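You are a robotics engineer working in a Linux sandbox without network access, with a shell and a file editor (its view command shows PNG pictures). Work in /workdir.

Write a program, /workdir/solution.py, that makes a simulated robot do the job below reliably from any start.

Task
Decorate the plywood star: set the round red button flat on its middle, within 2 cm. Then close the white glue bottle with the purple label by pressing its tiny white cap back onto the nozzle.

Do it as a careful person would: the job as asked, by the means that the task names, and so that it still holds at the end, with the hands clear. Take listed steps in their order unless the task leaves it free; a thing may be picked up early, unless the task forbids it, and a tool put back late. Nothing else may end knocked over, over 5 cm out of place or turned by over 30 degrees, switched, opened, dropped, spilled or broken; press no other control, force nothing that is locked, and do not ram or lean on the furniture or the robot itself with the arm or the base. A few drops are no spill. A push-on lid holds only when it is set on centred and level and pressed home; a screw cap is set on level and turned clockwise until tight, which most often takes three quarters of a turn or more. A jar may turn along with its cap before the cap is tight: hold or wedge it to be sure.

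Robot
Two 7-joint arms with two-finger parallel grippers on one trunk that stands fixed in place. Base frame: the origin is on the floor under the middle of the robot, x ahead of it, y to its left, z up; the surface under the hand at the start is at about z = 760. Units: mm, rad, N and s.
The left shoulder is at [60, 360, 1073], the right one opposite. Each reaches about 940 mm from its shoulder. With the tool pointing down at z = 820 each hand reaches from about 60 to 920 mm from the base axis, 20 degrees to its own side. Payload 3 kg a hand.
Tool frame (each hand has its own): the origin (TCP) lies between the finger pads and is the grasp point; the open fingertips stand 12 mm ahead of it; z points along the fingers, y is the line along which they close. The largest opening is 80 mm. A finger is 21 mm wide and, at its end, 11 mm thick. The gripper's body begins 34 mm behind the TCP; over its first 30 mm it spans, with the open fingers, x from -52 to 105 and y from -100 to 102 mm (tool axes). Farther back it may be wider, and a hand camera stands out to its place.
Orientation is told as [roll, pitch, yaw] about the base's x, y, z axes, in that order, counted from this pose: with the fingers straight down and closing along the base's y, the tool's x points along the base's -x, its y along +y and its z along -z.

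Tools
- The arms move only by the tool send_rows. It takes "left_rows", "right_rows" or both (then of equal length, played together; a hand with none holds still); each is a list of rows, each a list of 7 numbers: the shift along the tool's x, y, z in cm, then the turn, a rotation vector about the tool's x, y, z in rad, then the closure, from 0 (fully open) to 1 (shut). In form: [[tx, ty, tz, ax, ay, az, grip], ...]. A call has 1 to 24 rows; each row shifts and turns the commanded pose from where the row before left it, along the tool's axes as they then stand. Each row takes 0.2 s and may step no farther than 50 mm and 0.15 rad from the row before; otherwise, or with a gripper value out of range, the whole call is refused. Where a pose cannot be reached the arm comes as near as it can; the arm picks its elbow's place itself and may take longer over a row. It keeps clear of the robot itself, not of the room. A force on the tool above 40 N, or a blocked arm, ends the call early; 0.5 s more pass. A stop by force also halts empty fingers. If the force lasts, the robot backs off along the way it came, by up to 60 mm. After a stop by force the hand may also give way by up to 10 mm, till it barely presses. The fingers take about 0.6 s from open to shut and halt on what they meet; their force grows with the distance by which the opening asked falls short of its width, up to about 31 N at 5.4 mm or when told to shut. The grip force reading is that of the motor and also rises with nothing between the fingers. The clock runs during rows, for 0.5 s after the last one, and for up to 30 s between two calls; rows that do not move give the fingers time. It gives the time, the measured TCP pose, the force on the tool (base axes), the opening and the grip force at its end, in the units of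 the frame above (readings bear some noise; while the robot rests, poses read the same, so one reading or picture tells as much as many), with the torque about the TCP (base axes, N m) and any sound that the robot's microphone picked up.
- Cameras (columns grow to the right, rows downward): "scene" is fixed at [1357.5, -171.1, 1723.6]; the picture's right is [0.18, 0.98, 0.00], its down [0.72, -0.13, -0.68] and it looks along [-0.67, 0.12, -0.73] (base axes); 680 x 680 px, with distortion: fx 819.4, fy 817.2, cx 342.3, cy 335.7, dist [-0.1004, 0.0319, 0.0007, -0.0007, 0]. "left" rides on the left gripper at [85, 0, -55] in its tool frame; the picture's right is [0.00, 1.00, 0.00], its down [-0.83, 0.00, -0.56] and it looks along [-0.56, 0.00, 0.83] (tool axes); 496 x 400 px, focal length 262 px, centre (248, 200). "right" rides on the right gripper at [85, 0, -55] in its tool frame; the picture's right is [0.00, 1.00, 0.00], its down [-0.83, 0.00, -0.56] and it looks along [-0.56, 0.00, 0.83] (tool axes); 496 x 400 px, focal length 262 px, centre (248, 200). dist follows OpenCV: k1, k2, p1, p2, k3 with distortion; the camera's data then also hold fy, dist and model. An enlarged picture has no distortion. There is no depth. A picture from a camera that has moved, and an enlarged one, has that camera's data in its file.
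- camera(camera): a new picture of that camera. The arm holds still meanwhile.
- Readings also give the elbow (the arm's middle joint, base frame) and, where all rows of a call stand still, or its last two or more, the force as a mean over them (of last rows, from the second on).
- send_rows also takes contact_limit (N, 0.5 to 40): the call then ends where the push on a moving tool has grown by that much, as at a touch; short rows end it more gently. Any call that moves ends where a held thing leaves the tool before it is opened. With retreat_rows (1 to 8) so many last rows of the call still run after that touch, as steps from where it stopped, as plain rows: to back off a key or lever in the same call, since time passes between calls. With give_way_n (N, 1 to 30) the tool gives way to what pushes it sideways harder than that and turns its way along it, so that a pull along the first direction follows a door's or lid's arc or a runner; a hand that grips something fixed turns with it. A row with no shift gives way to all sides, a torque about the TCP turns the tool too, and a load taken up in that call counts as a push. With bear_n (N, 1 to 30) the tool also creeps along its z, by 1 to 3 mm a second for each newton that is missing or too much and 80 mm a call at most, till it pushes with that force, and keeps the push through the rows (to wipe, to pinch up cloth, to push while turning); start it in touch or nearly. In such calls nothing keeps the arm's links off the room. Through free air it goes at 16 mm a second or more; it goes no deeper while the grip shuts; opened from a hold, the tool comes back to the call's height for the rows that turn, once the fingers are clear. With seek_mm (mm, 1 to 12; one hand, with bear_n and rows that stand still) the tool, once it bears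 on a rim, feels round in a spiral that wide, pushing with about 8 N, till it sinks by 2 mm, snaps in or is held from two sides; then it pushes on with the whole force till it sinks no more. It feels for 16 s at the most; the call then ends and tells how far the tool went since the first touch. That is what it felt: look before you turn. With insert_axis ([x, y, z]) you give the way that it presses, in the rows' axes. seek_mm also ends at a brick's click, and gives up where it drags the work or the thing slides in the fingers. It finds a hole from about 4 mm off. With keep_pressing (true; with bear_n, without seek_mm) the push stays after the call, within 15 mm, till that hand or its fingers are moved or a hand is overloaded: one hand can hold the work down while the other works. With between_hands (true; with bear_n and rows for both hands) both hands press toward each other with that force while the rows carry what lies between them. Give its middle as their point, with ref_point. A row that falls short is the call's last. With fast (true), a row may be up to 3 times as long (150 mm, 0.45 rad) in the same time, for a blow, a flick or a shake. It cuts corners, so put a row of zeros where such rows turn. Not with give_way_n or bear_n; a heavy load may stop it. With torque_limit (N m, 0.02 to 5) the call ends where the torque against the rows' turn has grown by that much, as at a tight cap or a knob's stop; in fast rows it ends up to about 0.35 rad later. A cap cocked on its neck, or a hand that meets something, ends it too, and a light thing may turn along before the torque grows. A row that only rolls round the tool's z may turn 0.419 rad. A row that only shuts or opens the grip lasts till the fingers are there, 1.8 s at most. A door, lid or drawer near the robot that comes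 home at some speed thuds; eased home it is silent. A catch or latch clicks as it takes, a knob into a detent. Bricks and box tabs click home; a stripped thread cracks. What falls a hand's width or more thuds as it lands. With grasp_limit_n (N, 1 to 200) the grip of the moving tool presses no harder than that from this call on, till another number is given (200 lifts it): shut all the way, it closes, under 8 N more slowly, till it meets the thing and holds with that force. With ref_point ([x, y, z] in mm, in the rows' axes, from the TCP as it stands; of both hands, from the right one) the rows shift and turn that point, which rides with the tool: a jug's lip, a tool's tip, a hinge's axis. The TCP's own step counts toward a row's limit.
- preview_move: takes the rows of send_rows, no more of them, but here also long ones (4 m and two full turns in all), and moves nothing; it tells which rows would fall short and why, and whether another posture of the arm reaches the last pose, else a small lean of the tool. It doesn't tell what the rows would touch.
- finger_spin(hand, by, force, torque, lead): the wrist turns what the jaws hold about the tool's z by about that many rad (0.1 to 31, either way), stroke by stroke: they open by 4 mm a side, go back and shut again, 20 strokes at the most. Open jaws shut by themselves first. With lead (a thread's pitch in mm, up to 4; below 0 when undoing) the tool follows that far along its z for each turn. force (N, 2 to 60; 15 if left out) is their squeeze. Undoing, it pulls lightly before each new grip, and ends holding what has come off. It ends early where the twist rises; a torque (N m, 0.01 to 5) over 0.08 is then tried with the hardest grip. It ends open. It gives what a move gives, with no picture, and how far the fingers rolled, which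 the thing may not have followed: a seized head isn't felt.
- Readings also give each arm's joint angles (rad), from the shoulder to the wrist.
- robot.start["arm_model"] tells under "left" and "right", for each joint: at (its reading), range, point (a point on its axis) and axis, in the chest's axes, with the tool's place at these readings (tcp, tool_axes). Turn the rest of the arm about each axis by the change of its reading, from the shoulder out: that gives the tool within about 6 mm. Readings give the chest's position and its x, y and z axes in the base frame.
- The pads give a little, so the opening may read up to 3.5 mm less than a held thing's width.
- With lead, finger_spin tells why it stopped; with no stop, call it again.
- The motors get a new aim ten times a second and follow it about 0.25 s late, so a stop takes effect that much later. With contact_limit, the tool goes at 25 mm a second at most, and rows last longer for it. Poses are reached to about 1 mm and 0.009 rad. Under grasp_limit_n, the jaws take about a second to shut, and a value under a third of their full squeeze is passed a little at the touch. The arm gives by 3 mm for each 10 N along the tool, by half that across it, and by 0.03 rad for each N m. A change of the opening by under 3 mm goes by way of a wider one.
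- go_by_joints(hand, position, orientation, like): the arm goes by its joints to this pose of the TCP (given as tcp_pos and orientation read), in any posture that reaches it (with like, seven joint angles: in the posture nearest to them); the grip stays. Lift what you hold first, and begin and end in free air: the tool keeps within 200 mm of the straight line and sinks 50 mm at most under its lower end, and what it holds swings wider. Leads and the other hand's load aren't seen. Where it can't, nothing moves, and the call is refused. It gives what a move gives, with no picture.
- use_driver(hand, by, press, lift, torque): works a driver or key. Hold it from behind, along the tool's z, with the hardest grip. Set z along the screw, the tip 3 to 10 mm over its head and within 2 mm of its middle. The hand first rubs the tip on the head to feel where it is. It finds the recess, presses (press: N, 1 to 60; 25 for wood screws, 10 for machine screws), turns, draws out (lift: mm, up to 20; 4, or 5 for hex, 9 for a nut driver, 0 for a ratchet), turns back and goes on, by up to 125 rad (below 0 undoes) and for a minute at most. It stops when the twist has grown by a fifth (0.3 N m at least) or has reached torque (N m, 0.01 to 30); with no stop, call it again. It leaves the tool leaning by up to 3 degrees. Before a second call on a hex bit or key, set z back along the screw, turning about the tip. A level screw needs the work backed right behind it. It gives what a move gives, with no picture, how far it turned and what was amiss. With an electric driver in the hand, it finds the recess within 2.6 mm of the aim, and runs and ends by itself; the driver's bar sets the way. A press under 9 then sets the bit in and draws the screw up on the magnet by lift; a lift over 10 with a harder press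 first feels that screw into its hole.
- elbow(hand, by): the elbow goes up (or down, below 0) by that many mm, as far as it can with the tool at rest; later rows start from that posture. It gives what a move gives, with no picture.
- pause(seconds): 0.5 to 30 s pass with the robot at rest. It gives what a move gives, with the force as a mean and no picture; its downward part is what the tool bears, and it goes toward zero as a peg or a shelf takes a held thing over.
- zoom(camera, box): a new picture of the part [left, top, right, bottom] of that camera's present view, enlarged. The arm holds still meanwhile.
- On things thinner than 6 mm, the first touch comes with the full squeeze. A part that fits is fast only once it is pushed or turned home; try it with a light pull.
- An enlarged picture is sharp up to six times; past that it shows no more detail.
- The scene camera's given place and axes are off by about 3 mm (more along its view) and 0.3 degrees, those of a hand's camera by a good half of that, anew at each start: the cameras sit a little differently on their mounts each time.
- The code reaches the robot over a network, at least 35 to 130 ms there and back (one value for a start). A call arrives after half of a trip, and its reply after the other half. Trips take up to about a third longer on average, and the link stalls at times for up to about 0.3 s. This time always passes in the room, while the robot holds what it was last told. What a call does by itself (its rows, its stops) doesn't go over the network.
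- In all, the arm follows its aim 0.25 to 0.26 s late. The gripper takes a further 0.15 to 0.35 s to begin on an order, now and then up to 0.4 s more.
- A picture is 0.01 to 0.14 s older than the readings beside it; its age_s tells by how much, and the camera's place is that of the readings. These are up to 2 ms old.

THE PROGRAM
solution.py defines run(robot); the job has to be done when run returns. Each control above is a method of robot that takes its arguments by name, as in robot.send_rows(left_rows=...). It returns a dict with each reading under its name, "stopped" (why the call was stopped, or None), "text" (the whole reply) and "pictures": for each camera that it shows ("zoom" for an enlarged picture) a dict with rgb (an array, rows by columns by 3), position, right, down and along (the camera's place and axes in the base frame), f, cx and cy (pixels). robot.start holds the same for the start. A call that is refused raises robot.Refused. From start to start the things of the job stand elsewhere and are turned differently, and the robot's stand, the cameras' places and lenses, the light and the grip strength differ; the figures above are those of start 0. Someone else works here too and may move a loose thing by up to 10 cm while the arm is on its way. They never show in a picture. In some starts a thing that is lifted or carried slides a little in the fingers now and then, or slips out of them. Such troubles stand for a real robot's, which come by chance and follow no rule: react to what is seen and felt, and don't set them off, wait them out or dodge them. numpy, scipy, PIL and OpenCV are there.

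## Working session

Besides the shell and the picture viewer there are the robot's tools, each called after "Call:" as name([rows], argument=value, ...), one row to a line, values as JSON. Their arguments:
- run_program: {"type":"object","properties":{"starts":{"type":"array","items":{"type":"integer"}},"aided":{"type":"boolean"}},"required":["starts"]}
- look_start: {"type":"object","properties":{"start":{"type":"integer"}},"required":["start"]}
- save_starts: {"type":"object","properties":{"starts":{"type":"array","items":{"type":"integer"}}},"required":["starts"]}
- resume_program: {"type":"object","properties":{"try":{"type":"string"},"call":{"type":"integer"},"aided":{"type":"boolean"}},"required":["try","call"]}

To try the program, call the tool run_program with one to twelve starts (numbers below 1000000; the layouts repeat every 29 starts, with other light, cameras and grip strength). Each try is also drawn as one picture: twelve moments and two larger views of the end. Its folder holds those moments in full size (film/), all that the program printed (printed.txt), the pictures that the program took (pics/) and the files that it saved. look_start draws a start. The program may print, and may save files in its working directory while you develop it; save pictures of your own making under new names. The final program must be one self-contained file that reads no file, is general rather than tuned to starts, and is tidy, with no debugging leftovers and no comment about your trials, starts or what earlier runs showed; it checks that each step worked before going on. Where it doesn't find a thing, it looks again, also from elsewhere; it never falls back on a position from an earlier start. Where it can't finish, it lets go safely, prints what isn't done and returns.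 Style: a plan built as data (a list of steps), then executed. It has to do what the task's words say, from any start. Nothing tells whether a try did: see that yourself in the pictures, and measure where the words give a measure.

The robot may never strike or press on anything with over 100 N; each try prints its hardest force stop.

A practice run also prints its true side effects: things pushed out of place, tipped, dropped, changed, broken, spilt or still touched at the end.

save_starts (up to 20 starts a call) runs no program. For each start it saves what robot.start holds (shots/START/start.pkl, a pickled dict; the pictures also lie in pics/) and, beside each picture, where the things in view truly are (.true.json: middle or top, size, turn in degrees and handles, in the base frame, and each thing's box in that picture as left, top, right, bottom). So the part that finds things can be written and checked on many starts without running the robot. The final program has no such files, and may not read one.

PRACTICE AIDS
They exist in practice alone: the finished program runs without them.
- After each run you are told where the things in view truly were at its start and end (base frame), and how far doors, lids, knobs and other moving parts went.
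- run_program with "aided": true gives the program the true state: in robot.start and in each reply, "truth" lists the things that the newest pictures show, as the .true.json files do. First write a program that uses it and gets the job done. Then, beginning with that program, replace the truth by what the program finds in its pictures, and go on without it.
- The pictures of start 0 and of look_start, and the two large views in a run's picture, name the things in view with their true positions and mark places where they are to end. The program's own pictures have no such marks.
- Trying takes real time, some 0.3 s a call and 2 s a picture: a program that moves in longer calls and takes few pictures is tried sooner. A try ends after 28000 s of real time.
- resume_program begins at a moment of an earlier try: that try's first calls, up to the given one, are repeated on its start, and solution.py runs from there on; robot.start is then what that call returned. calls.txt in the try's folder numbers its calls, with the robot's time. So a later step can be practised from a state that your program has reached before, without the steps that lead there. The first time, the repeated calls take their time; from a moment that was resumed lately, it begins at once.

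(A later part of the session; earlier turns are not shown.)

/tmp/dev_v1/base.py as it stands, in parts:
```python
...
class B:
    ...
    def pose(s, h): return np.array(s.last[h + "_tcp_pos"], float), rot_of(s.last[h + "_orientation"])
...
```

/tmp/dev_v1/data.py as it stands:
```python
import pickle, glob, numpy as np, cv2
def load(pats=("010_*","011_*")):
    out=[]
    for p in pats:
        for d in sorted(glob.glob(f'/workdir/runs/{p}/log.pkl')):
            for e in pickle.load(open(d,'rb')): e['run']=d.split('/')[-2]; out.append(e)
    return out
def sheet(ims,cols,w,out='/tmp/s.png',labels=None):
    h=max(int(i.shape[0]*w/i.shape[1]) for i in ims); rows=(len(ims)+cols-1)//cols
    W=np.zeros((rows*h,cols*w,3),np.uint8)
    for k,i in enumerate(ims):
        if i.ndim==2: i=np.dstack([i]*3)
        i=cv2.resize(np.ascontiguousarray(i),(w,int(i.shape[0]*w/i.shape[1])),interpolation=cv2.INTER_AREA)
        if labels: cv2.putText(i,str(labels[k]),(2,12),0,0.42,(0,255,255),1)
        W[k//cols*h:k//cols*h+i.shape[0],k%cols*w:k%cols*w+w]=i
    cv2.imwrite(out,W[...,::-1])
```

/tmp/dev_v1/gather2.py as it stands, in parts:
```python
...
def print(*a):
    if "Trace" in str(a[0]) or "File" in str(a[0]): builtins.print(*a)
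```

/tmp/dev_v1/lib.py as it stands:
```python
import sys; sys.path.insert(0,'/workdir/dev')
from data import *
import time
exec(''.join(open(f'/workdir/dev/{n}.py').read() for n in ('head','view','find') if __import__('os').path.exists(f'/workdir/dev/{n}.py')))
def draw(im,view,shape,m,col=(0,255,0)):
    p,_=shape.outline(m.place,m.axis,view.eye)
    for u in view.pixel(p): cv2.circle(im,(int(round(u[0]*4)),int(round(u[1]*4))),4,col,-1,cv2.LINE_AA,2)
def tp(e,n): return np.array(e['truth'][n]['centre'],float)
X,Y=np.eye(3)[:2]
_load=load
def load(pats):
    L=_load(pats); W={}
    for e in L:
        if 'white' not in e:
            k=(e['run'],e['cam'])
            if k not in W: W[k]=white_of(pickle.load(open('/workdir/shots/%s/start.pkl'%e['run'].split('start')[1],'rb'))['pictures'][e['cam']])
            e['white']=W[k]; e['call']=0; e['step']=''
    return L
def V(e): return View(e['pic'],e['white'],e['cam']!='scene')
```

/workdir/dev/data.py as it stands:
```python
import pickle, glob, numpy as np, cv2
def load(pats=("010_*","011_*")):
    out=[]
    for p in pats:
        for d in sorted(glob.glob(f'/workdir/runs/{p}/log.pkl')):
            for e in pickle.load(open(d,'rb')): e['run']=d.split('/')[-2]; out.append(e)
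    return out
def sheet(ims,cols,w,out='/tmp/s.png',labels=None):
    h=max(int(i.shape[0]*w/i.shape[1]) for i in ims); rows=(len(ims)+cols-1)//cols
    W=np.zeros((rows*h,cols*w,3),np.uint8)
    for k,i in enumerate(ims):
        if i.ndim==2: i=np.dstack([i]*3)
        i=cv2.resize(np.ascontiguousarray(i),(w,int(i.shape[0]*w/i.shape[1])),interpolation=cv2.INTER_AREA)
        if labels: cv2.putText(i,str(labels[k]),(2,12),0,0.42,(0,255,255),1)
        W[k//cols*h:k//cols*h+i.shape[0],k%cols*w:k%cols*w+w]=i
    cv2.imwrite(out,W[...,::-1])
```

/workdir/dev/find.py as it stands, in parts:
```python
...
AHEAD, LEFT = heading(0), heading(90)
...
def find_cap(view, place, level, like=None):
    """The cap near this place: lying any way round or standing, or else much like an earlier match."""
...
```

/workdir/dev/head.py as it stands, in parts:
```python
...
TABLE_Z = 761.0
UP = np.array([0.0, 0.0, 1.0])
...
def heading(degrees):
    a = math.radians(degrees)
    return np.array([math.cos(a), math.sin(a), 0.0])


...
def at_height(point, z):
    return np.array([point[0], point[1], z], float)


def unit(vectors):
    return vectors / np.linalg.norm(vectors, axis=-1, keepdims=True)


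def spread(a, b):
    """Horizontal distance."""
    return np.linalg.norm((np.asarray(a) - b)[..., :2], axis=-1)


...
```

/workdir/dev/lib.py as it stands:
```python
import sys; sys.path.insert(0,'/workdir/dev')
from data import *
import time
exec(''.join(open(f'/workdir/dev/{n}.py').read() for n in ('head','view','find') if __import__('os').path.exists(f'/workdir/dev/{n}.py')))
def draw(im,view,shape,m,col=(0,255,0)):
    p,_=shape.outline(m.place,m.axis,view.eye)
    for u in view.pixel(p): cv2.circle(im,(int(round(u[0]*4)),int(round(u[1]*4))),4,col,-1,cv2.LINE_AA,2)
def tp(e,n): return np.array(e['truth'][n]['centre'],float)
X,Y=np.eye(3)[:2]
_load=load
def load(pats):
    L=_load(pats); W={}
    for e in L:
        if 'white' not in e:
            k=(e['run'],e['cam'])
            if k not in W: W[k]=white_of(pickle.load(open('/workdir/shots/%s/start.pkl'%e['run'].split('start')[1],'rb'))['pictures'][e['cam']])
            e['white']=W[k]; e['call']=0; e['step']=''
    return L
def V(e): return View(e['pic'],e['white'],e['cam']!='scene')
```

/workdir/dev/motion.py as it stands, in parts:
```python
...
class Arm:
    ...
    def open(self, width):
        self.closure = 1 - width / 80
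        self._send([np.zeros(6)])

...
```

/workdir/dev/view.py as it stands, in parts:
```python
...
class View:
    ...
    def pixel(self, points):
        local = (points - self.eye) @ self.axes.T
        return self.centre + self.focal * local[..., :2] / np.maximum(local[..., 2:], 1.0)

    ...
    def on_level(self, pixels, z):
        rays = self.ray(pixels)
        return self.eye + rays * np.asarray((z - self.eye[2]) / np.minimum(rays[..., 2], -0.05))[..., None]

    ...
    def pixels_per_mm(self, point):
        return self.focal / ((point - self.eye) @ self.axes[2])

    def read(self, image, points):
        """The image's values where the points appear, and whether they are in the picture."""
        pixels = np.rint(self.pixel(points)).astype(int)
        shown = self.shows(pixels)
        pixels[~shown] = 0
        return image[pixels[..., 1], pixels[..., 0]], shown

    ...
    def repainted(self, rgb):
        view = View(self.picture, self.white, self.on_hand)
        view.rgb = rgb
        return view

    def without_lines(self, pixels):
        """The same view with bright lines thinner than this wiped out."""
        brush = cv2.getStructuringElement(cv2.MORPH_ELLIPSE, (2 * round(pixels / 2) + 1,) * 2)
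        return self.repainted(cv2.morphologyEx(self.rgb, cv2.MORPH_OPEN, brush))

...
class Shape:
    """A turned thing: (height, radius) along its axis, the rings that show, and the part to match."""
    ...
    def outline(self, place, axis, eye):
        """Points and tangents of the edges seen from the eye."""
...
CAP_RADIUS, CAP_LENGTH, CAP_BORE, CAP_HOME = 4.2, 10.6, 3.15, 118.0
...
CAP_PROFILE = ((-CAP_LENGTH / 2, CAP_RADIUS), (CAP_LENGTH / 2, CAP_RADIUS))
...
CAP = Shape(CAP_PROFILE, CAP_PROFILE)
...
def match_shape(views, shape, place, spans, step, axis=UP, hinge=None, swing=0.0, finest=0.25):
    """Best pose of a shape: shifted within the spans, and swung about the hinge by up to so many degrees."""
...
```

Call:
run_program(starts=[24,26,28], aided=true)

```text
start 24: the program ran to its end; ended at 1986 s after 1297 calls; force stops 0; side effects: none; picture: runs/021_start24/film.png
truly, at the start (base frame, mm): button middle [508.0, -232.0, 762.0], turned -42.0 degrees; plywood star middle [703.0, -38.0, 763.0], turned 99.0 degrees; glue bottle middle [719.0, 129.0, 823.0], turned 60.0 degrees; stud pot middle [522.0, -134.0, 769.0], turned -90.0 degrees; stud pot lid middle [572.0, -189.0, 764.0], turned -90.0 degrees; gift tag middle [570.0, -285.0, 761.0], turned -84.0 degrees; embossing folder middle [584.0, -430.0, 822.0], turned to -0.0 degrees (shut 0.0, open 100.0); elf right lower leg middle [561.0, 254.0, 763.0], turned to 0.0 degrees (shut 0.0, open 45.0); cutting mat middle [550.0, 250.0, 761.0], turned -90.0 degrees; press bed middle [595.0, -430.0, 816.0], slid to 0.0 (shut 0.0, open 172.0); elf right thigh middle [616.0, 279.0, 763.0], turned to 0.0 degrees (shut 0.0, open 40.0); elf left lower leg middle [530.0,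 349.0, 763.0], turned to -0.0 degrees (shut 0.0, open -45.0); tweezers leaf middle [558.0, -23.0, 767.0], turned to -0.0 degrees (shut 0.0, open 5.0); gift tag middle [675.0, -285.0, 761.0], turned -94.0 degrees; elf left thigh middle [595.0, 351.0, 763.0], turned to -0.0 degrees (shut 0.0, open -40.0); tweezers middle [558.0, -14.0, 767.0], turned -35.0 degrees
truly, at the end (base frame, mm): button middle [508.0, -232.0, 762.0], turned -42.0 degrees; plywood star middle [703.0, -38.0, 763.0], turned 99.0 degrees; glue bottle middle [714.0, 127.0, 823.0], turned 52.0 degrees; embossing folder middle [584.0, -430.0, 822.0], turned to -0.0 degrees (shut 0.0, open 100.0); press bed middle [595.0, -430.0, 816.0], slid to 0.0 (shut 0.0, open 172.0); elf left lower leg middle [530.0, 349.0, 763.0], turned to -0.0 degrees (shut 0.0, open -45.0); press crank middle [680.0, -454.0, 848.0], turned to 0.0 degrees (shut 0.0, open 1080.0); elf left thigh middle [595.0, 351.0, 763.0], turned to -0.0 degrees (shut 0.0, open -40.0); gift tag middle [570.0, -285.0, 761.0], turned -84.0 degrees; cutting mat middle [550.0, 250.0, 761.0], turned -90.0 degrees; elf right lower leg middle [561.0, 254.0, 763.0], turned to 0.0 degrees (shut 0.0, open 45.0); pencil middle [295.0, -430.0, 764.0], turned -82.0 degrees; ball stylus middle [426.0, 558.0, 767.0], turned -128.0 degrees; eraser middle [360.0, -540.0, 766.0], turned -20.0 degrees; elf right thigh middle [616.0, 279.0, 763.0], turned to 0.0 degrees (shut 0.0, open 40.0); embossing press middle [680.0, -430.0, 818.0], turned -90.0 degrees
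truly, parts that move: embossing folder turns from 0 (shut) to 100 (open) degrees: -0 at the start, -0 to -0 on the way, -0 at the end; elf right lower leg turns from 0 (shut) to 45 (open) degrees: 0 at the start, 0 to 0 on the way, 0 at the end; press bed slides from 0 (shut) to 172 (open) mm: 0 at the start, 0 to 0 on the way, 0 at the end; elf right thigh turns from 0 (shut) to 40 (open) degrees: 0 at the start, 0 to 0 on the way, 0 at the end; elf left lower leg turns from 0 (shut) to -45 (open) degrees: -0 at the start, -0 to -0 on the way, -0 at the end; tweezers leaf turns from 0 (shut) to 5 (open) degrees: -0 at the start, -0 to -0 on the way, -0 at the end; elf left thigh turns from 0 (shut) to -40 (open) degrees: -0 at the start, -0 to -0 on the way, -0 at the end; press crank turns from 0 (shut) to 1080 (open) degrees: 0 at the start, 0 to 0 on the way, 0 at the end
Could not pick up the cap: the cap is not in the fingers.
Could not pick up the cap: the cap has to be laid down and taken again.
Could not pick up the cap: the cap has to be laid down and taken again.
Could not lay down a badly held cap: stopped in row 11 (left hand): the held thing left the tool; the commanded pose is now the measured one.
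Could not pick up the cap: what looked like the cap does not look so from close by.
Could not pick up the cap: what looked like the cap does not look so from close by.
Could not pick up the cap: what looked like the cap does not look so from close by.
Could not find the cap: the cap is nowhere to be seen.
Could not pick up the cap: what looked like the cap does not look so from close by.
Could not pick up the cap: what looked like the cap does not look so from close by.
Could not pick up the cap: what looked like the cap does not look so from close by.
Could not pick up the cap: what looked like the cap does not look so from close by.
Could not pick up the cap: what looked like the cap does not look so from close by.
Could not pick up the cap: what looked like the cap does not look so from close by.
Could not find the cap: the arm fell short.
Could not find the cap: the arm fell short.
Could not find the bottle: the arm fell short.
Could not pick up the cap: the arm fell short.
Could not pick up the cap: what looked like the cap does not look so from close by.
Could not pick up the cap: what looked like the cap does not look so from close by.
Could not find the cap: the cap is nowhere to be seen.
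Giving up on the step: find the cap.
Not done: the button is not set on the star.
Not done: the glue bottle is not closed.

start 26: the program ran to its end; ended at 997 s after 646 calls; force stops 0; side effects: pickup tool was pushed out of place; picture: runs/021_start26/film.png
truly, at the start (base frame, mm): button middle [429.0, -261.0, 762.0], turned -110.0 degrees; plywood star middle [677.0, -29.0, 763.0], turned -36.0 degrees; glue bottle middle [669.0, 129.0, 823.0], turned 60.0 degrees; elf right thigh middle [566.0, 279.0, 763.0], turned to 0.0 degrees (shut 0.0, open 40.0); elf right lower leg middle [511.0, 254.0, 763.0], turned to 0.0 degrees (shut 0.0, open 45.0); cutting mat middle [500.0, 250.0, 761.0], turned -90.0 degrees; elf right forearm middle [648.0, 242.0, 763.0], turned to 0.0 degrees (shut 0.0, open 80.0); elf left thigh middle [545.0, 351.0, 763.0], turned to -0.0 degrees (shut 0.0, open -40.0); white card middle [509.0, 106.0, 762.0]; pick-up tool middle [512.0, 91.0, 768.0], turned -20.0 degrees; elf right upper arm middle [681.0, 287.0, 763.0], turned to 0.0 degrees (shut 0.0, open 60.0); elf left lower leg middle [480.0, 349.0, 763.0], turned to -0.0 degrees (shut 0.0, open -45.0); glue cap middle [692.0, 136.0, 766.0], turned -70.0 degrees; stud pot lid middle [522.0, -189.0, 764.0], turned -90.0 degrees; pick-up tool cap middle [494.0, 40.0, 768.0], turned -20.0 degrees; stud pot middle [472.0, -134.0, 769.0], turned -90.0 degrees
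truly, at the end (base frame, mm): button middle [429.0, -261.0, 762.0], turned -110.0 degrees; plywood star middle [677.0, -29.0, 763.0], turned -36.0 degrees; glue bottle middle [669.0, 129.0, 823.0], turned 58.0 degrees; embossing folder middle [534.0, -430.0, 822.0], turned to -0.0 degrees (shut 0.0, open 100.0); press bed middle [545.0, -430.0, 816.0], slid to 0.0 (shut 0.0, open 172.0); press crank middle [630.0, -453.0, 848.0], turned to 0.0 degrees (shut 0.0, open 1080.0); elf left lower leg middle [480.0, 349.0, 763.0], turned to -0.0 degrees (shut 0.0, open -45.0); elf left thigh middle [545.0, 351.0, 763.0], turned to -0.0 degrees (shut 0.0, open -40.0); gift tag middle [520.0, -285.0, 761.0], turned -84.0 degrees; embossing press middle [630.0, -430.0, 818.0], turned -90.0 degrees; elf right lower leg middle [511.0, 254.0, 763.0], turned to 0.0 degrees (shut 0.0, open 45.0); cutting mat middle [500.0, 250.0, 761.0], turned -90.0 degrees; elf right thigh middle [566.0, 279.0, 763.0], turned to 0.0 degrees (shut 0.0, open 40.0); elf left forearm middle [604.0, 436.0, 763.0], turned to -0.0 degrees (shut 0.0, open -80.0); ball stylus middle [376.0, 558.0, 767.0], turned -128.0 degrees; elf left upper arm middle [654.0, 409.0, 763.0], turned to 0.0 degrees (shut 0.0, open -60.0)
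truly, parts that move: elf right thigh turns from 0 (shut) to 40 (open) degrees: 0 at the start, 0 to 0 on the way, 0 at the end; elf right lower leg turns from 0 (shut) to 45 (open) degrees: 0 at the start, 0 to 0 on the way, 0 at the end; elf right forearm turns from 0 (shut) to 80 (open) degrees: 0 at the start, 0 to 0 on the way, 0 at the end; elf left thigh turns from 0 (shut) to -40 (open) degrees: -0 at the start, -0 to -0 on the way, -0 at the end; elf right upper arm turns from 0 (shut) to 60 (open) degrees: 0 at the start, 0 to 0 on the way, 0 at the end; elf left lower leg turns from 0 (shut) to -45 (open) degrees: -0 at the start, -0 to -0 on the way, -0 at the end; embossing folder turns from 0 (shut) to 100 (open) degrees: -0 at the start, -0 to -0 on the way, -0 at the end; press bed slides from 0 (shut) to 172 (open) mm: 0 at the start, 0 to 0 on the way, 0 at the end
Could not bring the cap over the nozzle: dropped on purpose.
Could not pick up the cap: the arm fell short.
Could not pick up the cap: the arm fell short.
Could not pick up the cap: the arm fell short.
Could not bring the cap over the nozzle: dropped on purpose.
Could not pick up the cap: what looked like the cap does not look so from close by.
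Could not pick up the cap: what looked like the cap does not look so from close by.
Could not find the cap: the cap is nowhere to be seen.
Could not pick up the cap: the cap has to be laid down and taken again.
Could not pick up the cap: the cap has to be laid down and taken again.
Could not bring the cap over the nozzle: dropped on purpose.
Not done: the button is not set on the star.
The glue bottle is closed.

start 28: the program ran to its end; ended at 581 s after 338 calls; force stops 0; side effects: none; picture: runs/021_start28/film.png
truly, at the start (base frame, mm): button middle [530.0, -156.0, 762.0], turned 34.0 degrees; plywood star middle [685.0, -23.0, 763.0], turned -179.0 degrees; glue bottle middle [669.0, 79.0, 823.0], turned 60.0 degrees; elf right lower leg middle [511.0, 204.0, 763.0], turned to 0.0 degrees (shut 0.0, open 45.0); cutting mat middle [500.0, 200.0, 761.0], turned -90.0 degrees; elf right thigh middle [566.0, 229.0, 763.0], turned to 0.0 degrees (shut 0.0, open 40.0); stud pot lid middle [522.0, -239.0, 764.0], turned -90.0 degrees; stud pot middle [472.0, -184.0, 769.0], turned -90.0 degrees; elf left lower leg middle [480.0, 299.0, 763.0], turned to -0.0 degrees (shut 0.0, open -45.0); elf left thigh middle [545.0, 301.0, 763.0], turned to -0.0 degrees (shut 0.0, open -40.0); white card middle [509.0, 56.0, 762.0]; pick-up tool middle [512.0, 41.0, 768.0], turned -20.0 degrees; tweezers leaf middle [508.0, -73.0, 767.0], turned to -0.0 degrees (shut 0.0, open 5.0); elf right forearm middle [648.0, 192.0, 763.0], turned to 0.0 degrees (shut 0.0, open 80.0); tweezers middle [508.0, -64.0, 767.0], turned -35.0 degrees; gift tag middle [520.0, -335.0, 761.0], turned -84.0 degrees
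truly, at the end (base frame, mm): button middle [530.0, -156.0, 762.0], turned 34.0 degrees; plywood star middle [685.0, -23.0, 763.0], turned -179.0 degrees; glue bottle middle [668.0, 79.0, 823.0], turned 67.0 degrees; embossing folder middle [534.0, -480.0, 822.0], turned to -0.0 degrees (shut 0.0, open 100.0); press bed middle [545.0, -480.0, 816.0], slid to 0.0 (shut 0.0, open 172.0); press crank middle [630.0, -504.0, 848.0], turned to 0.0 degrees (shut 0.0, open 1080.0); elf left lower leg middle [480.0, 299.0, 763.0], turned to -0.0 degrees (shut 0.0, open -45.0); gift tag middle [520.0, -335.0, 761.0], turned -84.0 degrees; elf left thigh middle [545.0, 301.0, 763.0], turned to -0.0 degrees (shut 0.0, open -40.0); stud pot lid middle [522.0, -239.0, 764.0], turned -90.0 degrees; elf left forearm middle [604.0, 386.0, 763.0], turned to -0.0 degrees (shut 0.0, open -80.0); embossing press middle [630.0, -480.0, 818.0], turned -90.0 degrees; gift tag middle [625.0, -335.0, 761.0], turned -94.0 degrees; elf right lower leg middle [511.0, 204.0, 763.0], turned to 0.0 degrees (shut 0.0, open 45.0); cutting mat middle [500.0, 200.0, 761.0], turned -90.0 degrees; stud pot middle [472.0, -184.0, 769.0], turned -90.0 degrees
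truly, parts that move: elf right lower leg turns from 0 (shut) to 45 (open) degrees: 0 at the start, 0 to 0 on the way, 0 at the end; elf right thigh turns from 0 (shut) to 40 (open) degrees: 0 at the start, 0 to 0 on the way, 0 at the end; elf left lower leg turns from 0 (shut) to -45 (open) degrees: -0 at the start, -0 to -0 on the way, -0 at the end; elf left thigh turns from 0 (shut) to -40 (open) degrees: -0 at the start, -0 to -0 on the way, -0 at the end; tweezers leaf turns from 0 (shut) to 5 (open) degrees: -0 at the start, -0 to -0 on the way, -0 at the end; elf right forearm turns from 0 (shut) to 80 (open) degrees: 0 at the start, 0 to 0 on the way, 0 at the end; embossing folder turns from 0 (shut) to 100 (open) degrees: -0 at the start, -0 to -0 on the way, -0 at the end; press bed slides from 0 (shut) to 172 (open) mm: 0 at the start, 0 to 0 on the way, 0 at the end
Could not bring the cap over the nozzle: dropped on purpose.
Could not pick up the cap: the cap has to be laid down and taken again.
Could not bring the cap over the nozzle: dropped on purpose.
Could not bring the cap over the nozzle: dropped on purpose.
Not done: the button is not set on the star.
The glue bottle is closed.
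```

```bash
cd /workdir; cat > dev/notes.sh <<'E'
#!/bin/bash
# condensed notes
grep -v -e drift -e "see_cap .* None" -e "^find the bottle" -e "ease_off" -e "see_bottle" "runs/$1/notes.txt" | sed -e 's/array//g; s/stopped in row//; s/the commanded pose.*//; s/  */ /g' | cut -c1-${2:-150}
E
chmod +x dev/notes.sh; dev/notes.sh 021_start24 | head -90
```

```text
find the cap [call 3, t=5.7]
 see_cap [743.4 137.4 767. ] (([742.6, 136.9, 766.2]), ([0.9, 0.3, 0. ]), 0.64) true [742. 136. 766.]
make room beside the cap [call 15, t=21.5]
 choose_cap_grasp [742.6 136.9 773. ] -161.25 0 True
 grip 20.60
 feel_down 1.70 -84.29 0.00 [0.5, -0.2, -0.3]
 carry_bottle [638.5 118.3 762. ] [637.8 117.8 762. ]
pick up the cap [call 28, t=43.6]
 hover_over_cap False [741.4 135.9 766.2] 0.58 true [742. 136. 766.]
 feel_down 0.90 -161.25 0.00 [0.0, -0.3, 0.3]
 grip 8.60
 SETBACK the cap is not in the fingers
find the cap [call 51, t=81.1]
 see_cap [715.4 127.9 767. ] (([716.9, 128.7, 767.3]), ([0., 0., 1.]), 0.68) true [716. 128. 767.]
make room beside the cap [call 63, t=96.1]
 choose_cap_grasp [713.1 127.7 775.3] -165.00 15.00 False
pick up the cap [call 63, t=96.1]
 hover_over_cap False [716.1 128.2 767.3] 0.54 true [716. 128. 767.]
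 feel_down 0.89 -165.00 15.00 [0.2, -0.7, 0.6]
 grip 8.30
 SETBACK the cap has to be laid down and taken again
lay down a badly held cap [call 81, t=125.6]
 feel_down 1.08 -75.00 -38.00 [-0.2, 0.0, 1.0]
find the cap [call 94, t=153.8]
 see_cap [701.1 96.7 767. ] (([700.3, 95.4, 766.2]), ([-0.3, 1. , 0. ]), 0.68) true [699. 95. 767.]
make room beside the cap [call 106, t=172.3]
 choose_cap_grasp [699.9 97.1 776.5] -75.00 -27 False
 grip 20.30
 feel_down 0.90 -135.00 0.00 [-0.4, 0.3, 0.8]
 carry_bottle [606.7 148.4 762. ] [606.5 149.1 762. ]
pick up the cap [call 119, t=195.9]
 hover_over_cap False [699.8 93.7 766.2] 0.54 true [699. 95. 767.]
 feel_down 0.94 -75.00 -27.00 [0.1, -0.1, -0.4]
 grip 8.30
 SETBACK the cap has to be laid down and taken again
lay down a badly held cap [call 137, t=224.9]
heard thud
 stop 11 (left hand): the held thing left the tool; the comma [723.9 121.1 905. ] [719. 116.4 906.9] [-0.4, 0.3, -0.3] 1.00
 SETBACK 11 (left hand): the held thing left the tool; 
find the cap [call 145, t=238.1]
 see_cap [563.9 101.1 766. ] (([573.4, 117.3, 766.2]), ([-0.9, 0.4, 0. ]), 0.36) true [709. 100. 767.]
make room beside the cap [call 171, t=277.8]
 choose_cap_grasp [573.4 117.3 773. ] -22.50 0 True
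 grip 20.40
 feel_down -1.80 -101.31 0.00 [0.3, 0.1, 1.0]
 carry_bottle [686.8 132.4 762. ] [685.7 132.2 762. ]
pick up the cap [call 184, t=306.0]
 SETBACK what looked like the cap does not look so from close by
find the cap [call 194, t=322.9]
 see_cap [563.9 101.1 766. ] (([574.1, 118.6, 766.2]), ([0.4, 0.9, 0. ]), 0.41) true [709. 100. 767.]
 see_cap [649.9 157.1 766. ] (([653.9, 168.8, 766.2]), ([0., 1., 0.]), 0.44) true [709. 100. 767.]
make room beside the cap [call 216, t=356.3]
 choose_cap_grasp [653.9 169.2 776.9] 90.00 -38 False
 grip 20.60
 feel_down -1.00 -105.95 0.00 [0.8, 0.4, -1.1]
 carry_bottle [741.6 115.8 762. ] [740.6 115.7 762. ]
pick up the cap [call 229, t=379.0]
 SETBACK what looked like the cap does not look so from close by
find the cap [call 241, t=404.8]
 see_cap [577.9 139.1 766. ] (([571.1, 121.8, 766.2]), ([-0.9, 0.3, 0. ]), 0.46) true [709. 100. 767.]
 see_cap [706.9 98.1 767. ] (([709.9, 98.6, 767.3]), ([0., 0., 1.]), 0.44) true [709. 100. 767.]
make room beside the cap [call 291, t=474.8]
 choose_cap_grasp [706.1 97.5 775.3] -165.00 15.00 False
 grip 20.70
 feel_down 2.40 52.59 0.00 [1.2, 0.2, -0.1]
 carry_bottle [605.1 222.8 762. ] [603.7 223.4 762. ]
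pick up the cap [call 305, t=498.9]
 SETBACK what looked like the cap does not look so from close by
find the cap [call 317, t=526.8]
 see_cap [707.9 115.1 766. ] (([709.6, 98.8, 767.3]), ([0., 0., 1.]), 0.43) true [709. 100. 767.]
 see_cap [563.9 101.1 766. ] (([572.9, 118.8, 766.2]), ([0.3, 0.9, 0. ]), 0.52) true [709. 100. 767.]
 see_cap [707.9 101.1 767. ] (([709.6, 98.8, 767.3]), ([0., 0., 1.]), 0.39) true [709. 100. 767.]
 see_cap [574.9 120.1 767. ] (([572.1, 119.8, 766.2]), ([0.3, 0.9, 0. ]), 0.6) true [709. 100. 767.]
 SETBACK the cap is nowhere to be seen
find the cap [call 434, t=679.7]
 see_cap [586.9 227.1 767. ] (([594.6, 226.3, 766.2]), ([0.6, 0.8, 0. ]), 0.47) true [709. 100. 767.]
make room beside the cap [call 453, t=704.4]
 choose_cap_grasp [594.6 226.3 773. ] -123.75 0 True
 grip 19.90
 feel_down 0.40 4.76 0.00 [-0.2, 0.0, 0.4]
 carry_bottle [614.2 121.8 762. ] [614.7 121.6 762. ]
pick up the cap [call 466, t=728.9]
 SETBACK what looked like the cap does not look so from close by
find the cap [call 476, t=750.3]
 see_cap [707.9 115.1 766. ] (([709.4, 99.1, 767.3]), ([0., 0., 1.]), 0.42) true [709. 100. 767.]
make room beside the cap [call 503, t=800.6]
 choose_cap_grasp [705.6 100.1 775.3] -195.00 15.00 False
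pick up the cap [call 503, t=800.6]
 SETBACK what looked like the cap does not look so from close by
find the cap [call 514, t=828.0]
```

```bash
cd /workdir; cat > dev/looks.py <<'E'
exec(open('/workdir/dev/lib.py').read())
def crop(e,c,half=16,n=96):
    v=V(e); u=v.pixel(c); r=half*v.pixels_per_mm(c)
    M=np.float32([[2*r/n,0,u[0]-r],[0,2*r/n,u[1]-r]])
    return np.uint8(cv2.warpAffine(v.rgb,M,(n,n),flags=cv2.INTER_CUBIC|cv2.WARP_INVERSE_MAP).clip(0,255))
def looks(pats,tags=('see_cap','hover_over_cap')):
    out=[]
    for p in pats:
        for d in sorted(glob.glob(f'/workdir/runs/{p}/log.pkl')):
            run=d.split('/')[-2]
            for e in load((run,)):
                if e['tag'] in tags and 'glue cap' in e['truth']:
                    v=V(e); e['mid']=v.on_level(v.size/2,766); e['c']=tp(e,'glue cap'); e['t']=e['truth']['glue cap']; e['off']=spread(e['mid'],e['c'])
                    e['truth']={k:e['truth'][k] for k in ('glue cap','glue bottle') if k in e['truth']}
                    out.append(e)
    return out
if __name__=='__main__' and sys.argv[1:]:
    L=looks(sys.argv[2:]); pickle.dump(L,open(sys.argv[1],'wb')); print(len(L),sum(e['off']<24 for e in L))
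E
python3 dev/looks.py /tmp/looks.pkl "019_*" "02[01]_*"; cat > /tmp/a.py <<'E'
__name__='x'; exec(open('/workdir/dev/looks.py').read())
L=[e for e in pickle.load(open('/tmp/looks.pkl','rb')) if e['off']<24 and e['run'].startswith('021')]
sheet([crop(e,e['c'],16,140) for e in L],11,140,labels=['%s %d %s %d'%(e['run'][-2:],e['call'],e['tag'][0],e['t']['tilt']) for e in L])
E
python3 /tmp/a.py
```

```text
517 75
```

View /tmp/s.png

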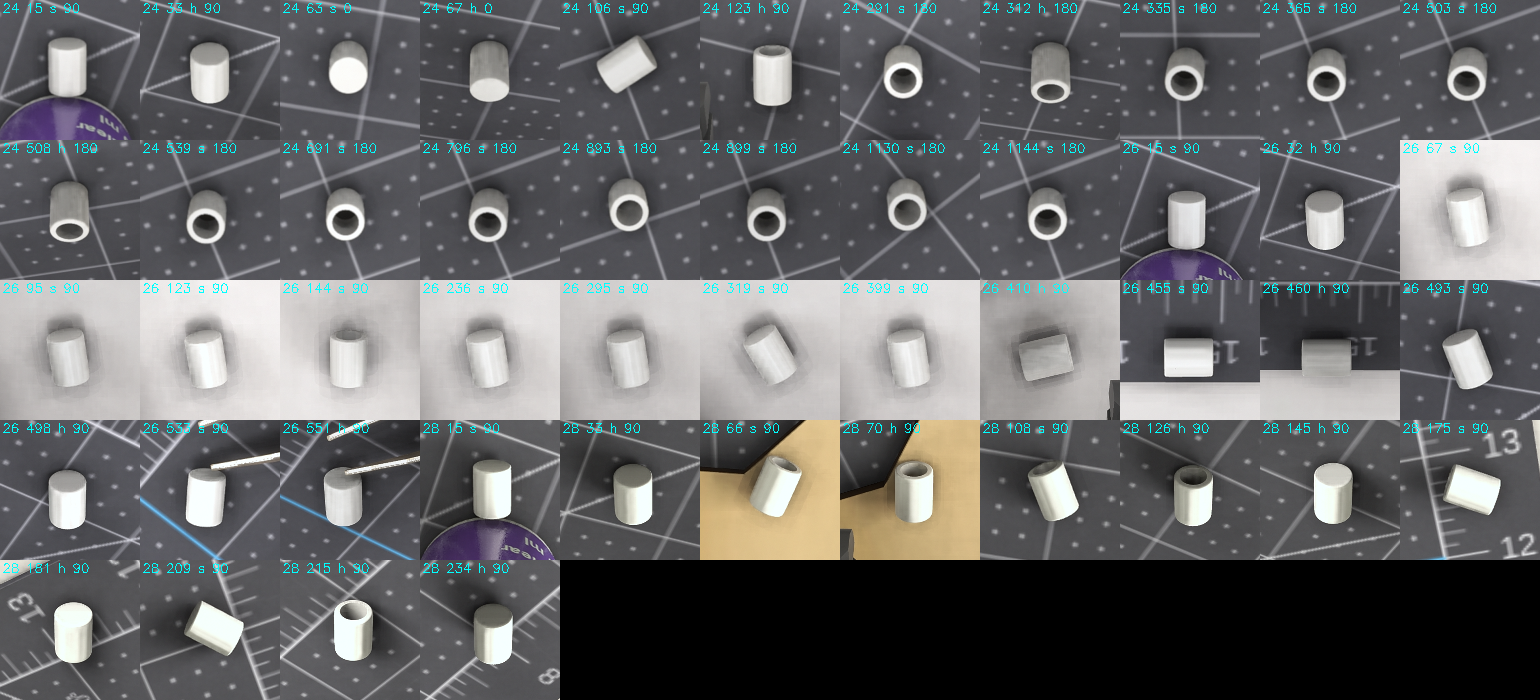

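```bash
cd /workdir; ls -la /tmp/*.pkl; python3 dev/looks.py /tmp/looks_old.pkl "01[2-8]_*"; cat > /tmp/a.py <<'E'
__name__='x'; exec(open('/workdir/dev/looks.py').read())
from multiprocessing import Pool
L=[e for e in pickle.load(open('/tmp/looks.pkl','rb')) if e['tag']=='see_cap' and e['off']>30]
def f(i):
    e=L[i]; return find_cap(V(e),e['mid'],TABLE_Z)
t=time.time()
import os
R=[f(i) for i in range(0,len(L))]
print(len(L),time.time()-t)
ims=[];lab=[]
for e,m in zip(L,R):
    if m:
        ims.append(crop(e,m.place,16,140)); lab.append('%s %d %.2f %s'%(e['run'][-2:],e['call'],m.score,'U' if m.axis[2]>.5 else ''))
print(len(ims)); sheet(ims,11,140,labels=lab)
E
python3 /tmp/a.py
```

```text
-rw-r--r-- 1 agent agent 308382043 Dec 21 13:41 /tmp/looks.pkl
-rw-r--r-- 1 agent agent 119404160 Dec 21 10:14 /tmp/near.pkl
-rw-r--r-- 1 agent agent  45649974 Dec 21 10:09 /tmp/wide.pkl
181 124
422 243.72925400733948
39
```

View /tmp/s.png

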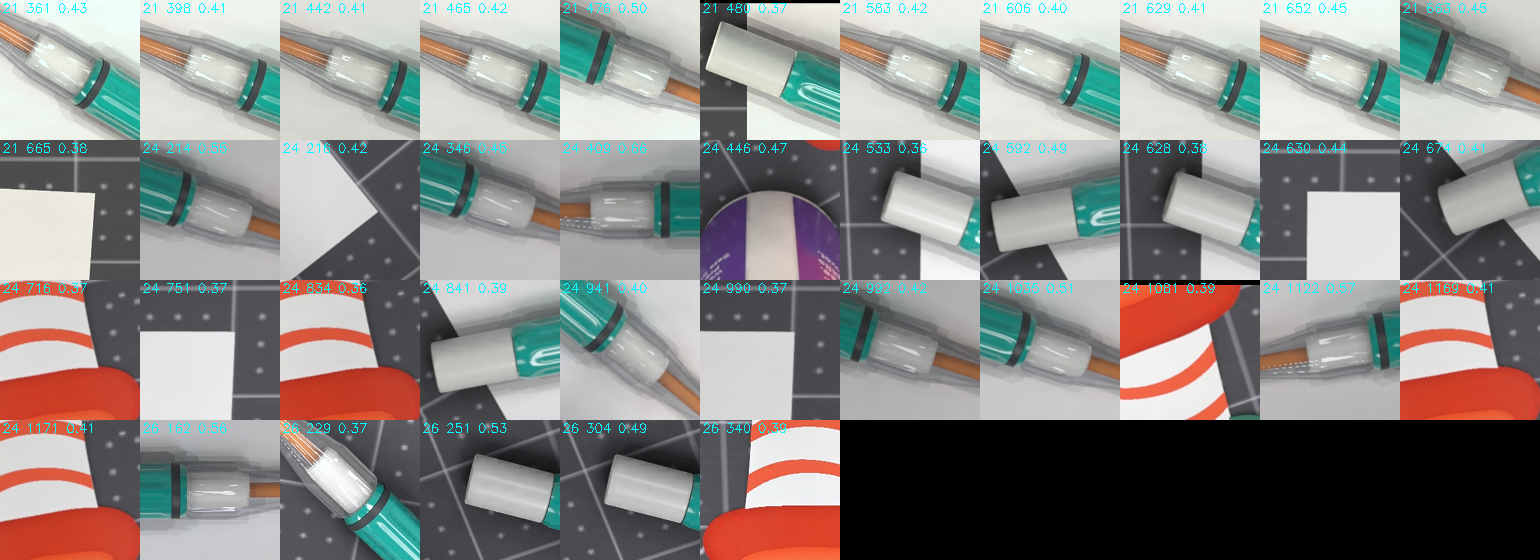

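```bash
cd /workdir; cat > /tmp/cand.py <<'E'
import os; os.environ['OMP_NUM_THREADS']='1'
__name__='x'; exec(open('/workdir/dev/looks.py').read())
cv2.setNumThreads(1)
part=int(sys.argv[1])
L=pickle.load(open('/tmp/looks.pkl','rb'))+pickle.load(open('/tmp/looks_old.pkl','rb'))
OPEN=Shape(CAP_PROFILE, CAP_PROFILE+((CAP_LENGTH/2+0.01,CAP_BORE),))
out={}
for i,e in enumerate(L):
    if i%2!=part: continue
    raw=V(e); place=e['mid']; level=TABLE_Z
    if e['off']<24: place=e['c']+0.4*(e['mid']-e['c'])
    view=raw.without_lines(1.6*raw.pixels_per_mm(place))
    floor=np.float32(0.4*view.brightest)
    plain=view.repainted(np.maximum(view.rgb,floor)); thin=view.repainted(np.maximum(raw.rgb,floor))
    ms=[]
    for k,axis in enumerate([UP,UP,*map(heading,range(0,180,45))]):
        up=axis[2]>.5
        middle=at_height(place,level+1+(CAP_LENGTH/2 if up else CAP_RADIUS))
        m=match_shape([thin if k==0 else plain],OPEN if k==0 else CAP,middle,[16*AHEAD,16*LEFT],1.0,axis,UP,0 if up else 15)
        ms.append((m.place,m.axis,m.score))
    out[i]=ms
pickle.dump(out,open(f'/tmp/cand{part}.pk','wb'))
E
time (python3 /tmp/cand.py 0 & python3 /tmp/cand.py 1; wait)
```

```text
real	4m12.121s
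user	7m48.646s
sys	0m4.010s
```

```bash
cd /workdir; cat > /tmp/feat.py <<'E'
__name__='x'; exec(open('/workdir/dev/looks.py').read())
L=pickle.load(open('/tmp/looks.pkl','rb'))+pickle.load(open('/tmp/looks_old.pkl','rb'))
C={**pickle.load(open('/tmp/cand0.pk','rb')),**pickle.load(open('/tmp/cand1.pk','rb'))}
rows=[]
for i,e in enumerate(L):
    v=V(e); t=e['t']; smooth=cv2.GaussianBlur(v.rgb,(0,0),1.0)
    for k,(p,a,s) in enumerate(C[i]):
        if s<0.3: continue
        if spread(p,e['c'])<4.5 and e['c'][2]<790:
            ax=heading(t['yaw']+90) if 45<t['tilt']<135 else UP
            if abs(a@ax)<0.96 or (k==0 and t['tilt']<135) or (k==1 and t['tilt']>135): lab=0.5
            else: lab=1
        elif spread(p,e['c'])<12: lab=0.5
        else: lab=0
        # silhouette
        px=np.float32(v.pixel(CAP.outline(p,a,v.eye)[0])); hull=cv2.convexHull(px)[:,0]
        d=np.r_[0,np.cumsum(np.linalg.norm(np.diff(np.vstack([hull,hull[:1]]),axis=0),axis=1))]
        u=np.linspace(0,d[-1],48,endpoint=False); H=np.vstack([hull,hull[:1]])
        P=np.c_[np.interp(u,d,H[:,0]),np.interp(u,d,H[:,1])]
        T=unit(np.roll(P,-1,0)-np.roll(P,1,0)); N=np.c_[T[:,1],-T[:,0]]
        if ((P-P.mean(0))*N).sum()<0: N=-N
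        mm=v.pixels_per_mm(p)
        def at(o):
            q=np.rint(P+o*mm*N).astype(int).clip(0,v.size-1); return smooth[q[:,1],q[:,0]]
        rows.append(dict(i=i,k=k,lab=lab,s=s,p=p,a=a,prof=np.array([at(o) for o in (-2,-1.2,-0.6,0.6,1.2,2,3,4.5)]),br=v.brightest,run=e['run'],call=e['call'],tag=e['tag'],crop=crop(e,p,14,100)))
pickle.dump(rows,open('/tmp/rows.pk','wb'))
for lab in (1,0.5,0): print(lab,sum(r['lab']==lab for r in rows))
for k in (0,1):
    print(k,'pos',sorted(round(r['s'],2) for r in rows if r['k']==k and r['lab']==1)); print('  half',sorted(round(r['s'],2) for r in rows if r['k']==k and r['lab']==.5)[-12:]); print('  neg',sorted(round(r['s'],2) for r in rows if r['k']==k and r['lab']==0)[-12:])
E
python3 /tmp/feat.py
```

```text
1 275
0.5 425
0 460
0 pos [np.float64(0.6), np.float64(0.63), np.float64(0.64), np.float64(0.65), np.float64(0.65), np.float64(0.66), np.float64(0.67), np.float64(0.68), np.float64(0.68), np.float64(0.68), np.float64(0.7), np.float64(0.7), np.float64(0.7)]
  half [np.float64(0.45), np.float64(0.46), np.float64(0.46), np.float64(0.46), np.float64(0.47), np.float64(0.47), np.float64(0.48), np.float64(0.48), np.float64(0.48), np.float64(0.55), np.float64(0.58), np.float64(0.62)]
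  neg [np.float64(0.3), np.float64(0.31), np.float64(0.32), np.float64(0.35), np.float64(0.35), np.float64(0.35), np.float64(0.37), np.float64(0.37), np.float64(0.39), np.float64(0.4), np.float64(0.4)]
1 pos [np.float64(0.45), np.float64(0.47), np.float64(0.48), np.float64(0.48), np.float64(0.48), np.float64(0.62), np.float64(0.77), np.float64(0.78), np.float64(0.87)]
  half [np.float64(0.57), np.float64(0.58), np.float64(0.58), np.float64(0.58), np.float64(0.6), np.float64(0.6), np.float64(0.6), np.float64(0.6), np.float64(0.6), np.float64(0.61), np.float64(0.61), np.float64(0.63)]
  neg [np.float64(0.32), np.float64(0.32), np.float64(0.33), np.float64(0.36), np.float64(0.36), np.float64(0.37), np.float64(0.39), np.float64(0.41), np.float64(0.48), np.float64(0.49), np.float64(0.51), np.float64(0.52)]
```

```bash
cd /workdir; cat > /tmp/f2.py <<'E'
exec(open('/workdir/dev/lib.py').read())
np.set_printoptions(precision=2,suppress=True,linewidth=170)
R=pickle.load(open('/tmp/rows.pk','rb'))
# best positive per view, all negatives
best={}
for r in R:
    if r['lab']==1 and (r['i'] not in best or r['s']>best[r['i']]['s']): best[r['i']]=r
P=list(best.values()); N=[r for r in R if r['lab']==0 and r['s']>0.34 and r['tag']=='see_cap']
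def feats(r):
    pr=r['prof']; lg=np.log(pr.min(axis=2)+15)
    step=(lg[2]-lg[3]); 
    sec=lambda x,n: np.convolve(np.r_[x,x[:n-1]],np.ones(n)/n,'valid')
    sat=np.ptp(pr,axis=2)/(pr.max(axis=2)+15)
    return dict(s=r['s'],meanstep=step.clip(-.3,.3).mean(),minabs8=sec(np.abs(step),8).min(),minabs12=sec(np.abs(step),12).min(),
      weak=(np.abs(step)<0.02).mean(), rel=sec(np.abs(step),10).min()/(np.abs(step).mean()+1e-3),
      white=np.median(pr[2].min(axis=1))/r['br'], satin=sat[1:3].mean(), satout=(sat[4:7].max(axis=0)>0.25).mean(), far=(lg[2]-lg[4:6].min(axis=0)).clip(-.3,.3).mean(),
      darkerall=sec(lg[1:3].max(axis=0)-lg[3:6].min(axis=0),8).min())
FP,FN=[feats(r) for r in P],[feats(r) for r in N]
print(len(P),len(N))
for k in FP[0]:
    print('%10s'%k,'pos',np.percentile([f[k] for f in FP],[0,2,5,25,50,95,100]),'neg',np.percentile([f[k] for f in FN],[0,5,25,50,75,95,100]))
pickle.dump((P,N,FP,FN),open('/tmp/pn.pk','wb'))
E
python3 /tmp/f2.py
```

```text
159 231
         s pos [0.39 0.42 0.45 0.56 0.6  0.72 0.87] neg [0.34 0.34 0.36 0.38 0.42 0.51 0.66]
  meanstep pos [-0.06 -0.02  0.01  0.21  0.3   0.3   0.3 ] neg [-0.21 -0.17 -0.1  -0.    0.13  0.18  0.22]
   minabs8 pos [0.01 0.03 0.03 0.11 0.52 0.8  0.88] neg [0.   0.   0.01 0.01 0.04 0.08 0.21]
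  minabs12 pos [0.02 0.04 0.05 0.15 0.57 0.87 0.92] neg [0.   0.   0.01 0.03 0.07 0.14 0.44]
      weak pos [0.   0.   0.   0.   0.   0.11 0.23] neg [0.   0.02 0.1  0.21 0.31 0.47 0.6 ]
       rel pos [0.08 0.08 0.12 0.48 0.63 0.84 0.91] neg [0.   0.01 0.02 0.09 0.22 0.44 0.67]
     white pos [0.57 0.63 0.67 0.74 0.83 1.32 1.57] neg [0.16 0.25 0.37 0.57 0.75 0.99 1.  ]
     satin pos [0.01 0.01 0.02 0.02 0.03 0.07 0.09] neg [0.01 0.01 0.04 0.05 0.28 0.48 0.64]
    satout pos [0.   0.   0.   0.   0.   0.25 1.  ] neg [0.   0.   0.08 0.25 0.44 0.69 1.  ]
       far pos [-0.1  -0.05 -0.02  0.2   0.3   0.3   0.3 ] neg [-0.2  -0.18 -0.06  0.02  0.13  0.21  0.24]
 darkerall pos [-0.26 -0.21 -0.18  0.11  0.6   0.9   1.05] neg [-1.43 -1.14 -0.49 -0.15 -0.    0.16  0.21]
```

```bash
cd /workdir; cat > /tmp/f3.py <<'E'
exec(open('/workdir/dev/lib.py').read())
P,N,FP,FN=pickle.load(open('/tmp/pn.pk','rb'))
ok=lambda f: f['white']>0.52 and f['satin']<0.12
q=lambda f: f['s']-0.5*f['weak']-0.3*min(f['satout'],0.35)
p=sorted([(q(f),r,f) for r,f in zip(P,FP)],key=lambda x:x[0])[:14]
n=sorted([(q(f),r,f) for r,f in zip(N,FN) if ok(f)],key=lambda x:-x[0]); print(len(n)); n=n[:28]
for tag,S in (('P',p),('N',n)):
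    for s,r,f in S: print(tag,r['run'][-7:],r['call'],r['tag'][0],r['k'],'%.2f'%s,' '.join('%s %.2f'%(k,f[k]) for k in ('s','meanstep','weak','rel','minabs12','satout')))
sheet([r['crop'] for _,r,_ in p+n],14,110,labels=['%.2f'%s for s,_,_ in p+n])
E
python3 /tmp/f3.py
```

```text
101
P start28 70 h 2 0.28 s 0.40 meanstep 0.24 weak 0.04 rel 0.13 minabs12 0.11 satout 1.00
P start14 141 h 3 0.34 s 0.45 meanstep 0.27 weak 0.00 rel 0.23 minabs12 0.18 satout 0.77
P start12 152 h 4 0.35 s 0.47 meanstep -0.05 weak 0.23 rel 0.21 minabs12 0.02 satout 0.00
P start11 360 h 4 0.36 s 0.40 meanstep 0.21 weak 0.08 rel 0.08 minabs12 0.05 satout 0.00
P start11 366 h 4 0.36 s 0.43 meanstep 0.21 weak 0.12 rel 0.08 minabs12 0.05 satout 0.00
P start13 138 h 3 0.38 s 0.48 meanstep 0.21 weak 0.04 rel 0.11 minabs12 0.11 satout 0.25
P start26 460 h 4 0.39 s 0.42 meanstep 0.17 weak 0.06 rel 0.08 minabs12 0.03 satout 0.00
P start28 234 h 3 0.39 s 0.39 meanstep 0.27 weak 0.00 rel 0.45 minabs12 0.33 satout 0.00
P start12 112 h 4 0.39 s 0.45 meanstep 0.30 weak 0.00 rel 0.68 minabs12 0.70 satout 0.19
P start11 279 h 2 0.40 s 0.44 meanstep -0.06 weak 0.08 rel 0.27 minabs12 0.04 satout 0.00
P start28 66 s 5 0.40 s 0.50 meanstep 0.25 weak 0.00 rel 0.56 minabs12 0.35 satout 1.00
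P start11 312 h 4 0.40 s 0.53 meanstep 0.03 weak 0.17 rel 0.33 minabs12 0.08 satout 0.15
P start13 111 h 3 0.43 s 0.53 meanstep 0.20 weak 0.04 rel 0.12 minabs12 0.13 satout 0.27
P start12 245 h 2 0.43 s 0.44 meanstep 0.30 weak 0.00 rel 0.76 minabs12 0.75 satout 0.04
N start24 409 s 4 0.53 s 0.66 meanstep 0.21 weak 0.10 rel 0.13 minabs12 0.08 satout 0.25
N start24 1122 s 3 0.48 s 0.57 meanstep 0.18 weak 0.12 rel 0.09 minabs12 0.05 satout 0.08
N start26 251 s 3 0.46 s 0.53 meanstep 0.18 weak 0.12 rel 0.03 minabs12 0.03 satout 0.00
N _start4 300 s 1 0.41 s 0.52 meanstep -0.04 weak 0.19 rel 0.38 minabs12 0.02 satout 0.04
N start24 214 s 4 0.41 s 0.55 meanstep 0.10 weak 0.12 rel 0.12 minabs12 0.05 satout 0.25
N start24 214 s 3 0.41 s 0.55 meanstep 0.10 weak 0.12 rel 0.12 minabs12 0.05 satout 0.25
N start26 304 s 3 0.41 s 0.49 meanstep 0.18 weak 0.17 rel 0.02 minabs12 0.02 satout 0.00
N _start4 608 s 1 0.41 s 0.48 meanstep -0.05 weak 0.12 rel 0.33 minabs12 0.02 satout 0.02
N start24 409 s 3 0.41 s 0.50 meanstep 0.16 weak 0.12 rel 0.14 minabs12 0.06 satout 0.08
N _start4 408 s 1 0.39 s 0.51 meanstep -0.04 weak 0.21 rel 0.36 minabs12 0.02 satout 0.04
N start24 992 s 3 0.38 s 0.42 meanstep 0.19 weak 0.04 rel 0.19 minabs12 0.08 satout 0.08
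N start21 476 s 4 0.37 s 0.50 meanstep 0.18 weak 0.12 rel 0.11 minabs12 0.05 satout 0.23
N start21 476 s 3 0.37 s 0.50 meanstep 0.16 weak 0.12 rel 0.11 minabs12 0.05 satout 0.23
N start21 465 s 4 0.37 s 0.42 meanstep 0.18 weak 0.00 rel 0.44 minabs12 0.12 satout 0.17
N start21 465 s 3 0.37 s 0.42 meanstep 0.18 weak 0.00 rel 0.44 minabs12 0.12 satout 0.17
N start21 652 s 3 0.37 s 0.45 meanstep 0.18 weak 0.02 rel 0.41 minabs12 0.11 satout 0.23
N start21 652 s 4 0.37 s 0.45 meanstep 0.18 weak 0.02 rel 0.41 minabs12 0.11 satout 0.23
N start26 162 s 3 0.36 s 0.56 meanstep 0.17 weak 0.25 rel 0.05 minabs12 0.02 satout 0.23
N start24 1035 s 3 0.36 s 0.51 meanstep 0.11 weak 0.17 rel 0.10 minabs12 0.04 satout 0.23
N start24 1035 s 4 0.36 s 0.51 meanstep 0.11 weak 0.17 rel 0.10 minabs12 0.04 satout 0.23
N start24 261 s 3 0.36 s 0.41 meanstep -0.15 weak 0.06 rel 0.32 minabs12 0.08 satout 0.06
N start21 583 s 3 0.35 s 0.42 meanstep 0.18 weak 0.00 rel 0.41 minabs12 0.11 satout 0.25
N start21 583 s 4 0.35 s 0.42 meanstep 0.18 weak 0.00 rel 0.41 minabs12 0.11 satout 0.25
N start21 398 s 3 0.34 s 0.41 meanstep 0.19 weak 0.00 rel 0.46 minabs12 0.12 satout 0.25
N start21 398 s 4 0.34 s 0.41 meanstep 0.19 weak 0.00 rel 0.46 minabs12 0.12 satout 0.25
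N start21 442 s 3 0.33 s 0.41 meanstep 0.19 weak 0.00 rel 0.45 minabs12 0.12 satout 0.25
N start21 442 s 4 0.33 s 0.41 meanstep 0.19 weak 0.00 rel 0.45 minabs12 0.12 satout 0.25
N start21 663 s 4 0.33 s 0.45 meanstep 0.17 weak 0.06 rel 0.15 minabs12 0.07 satout 0.29
```

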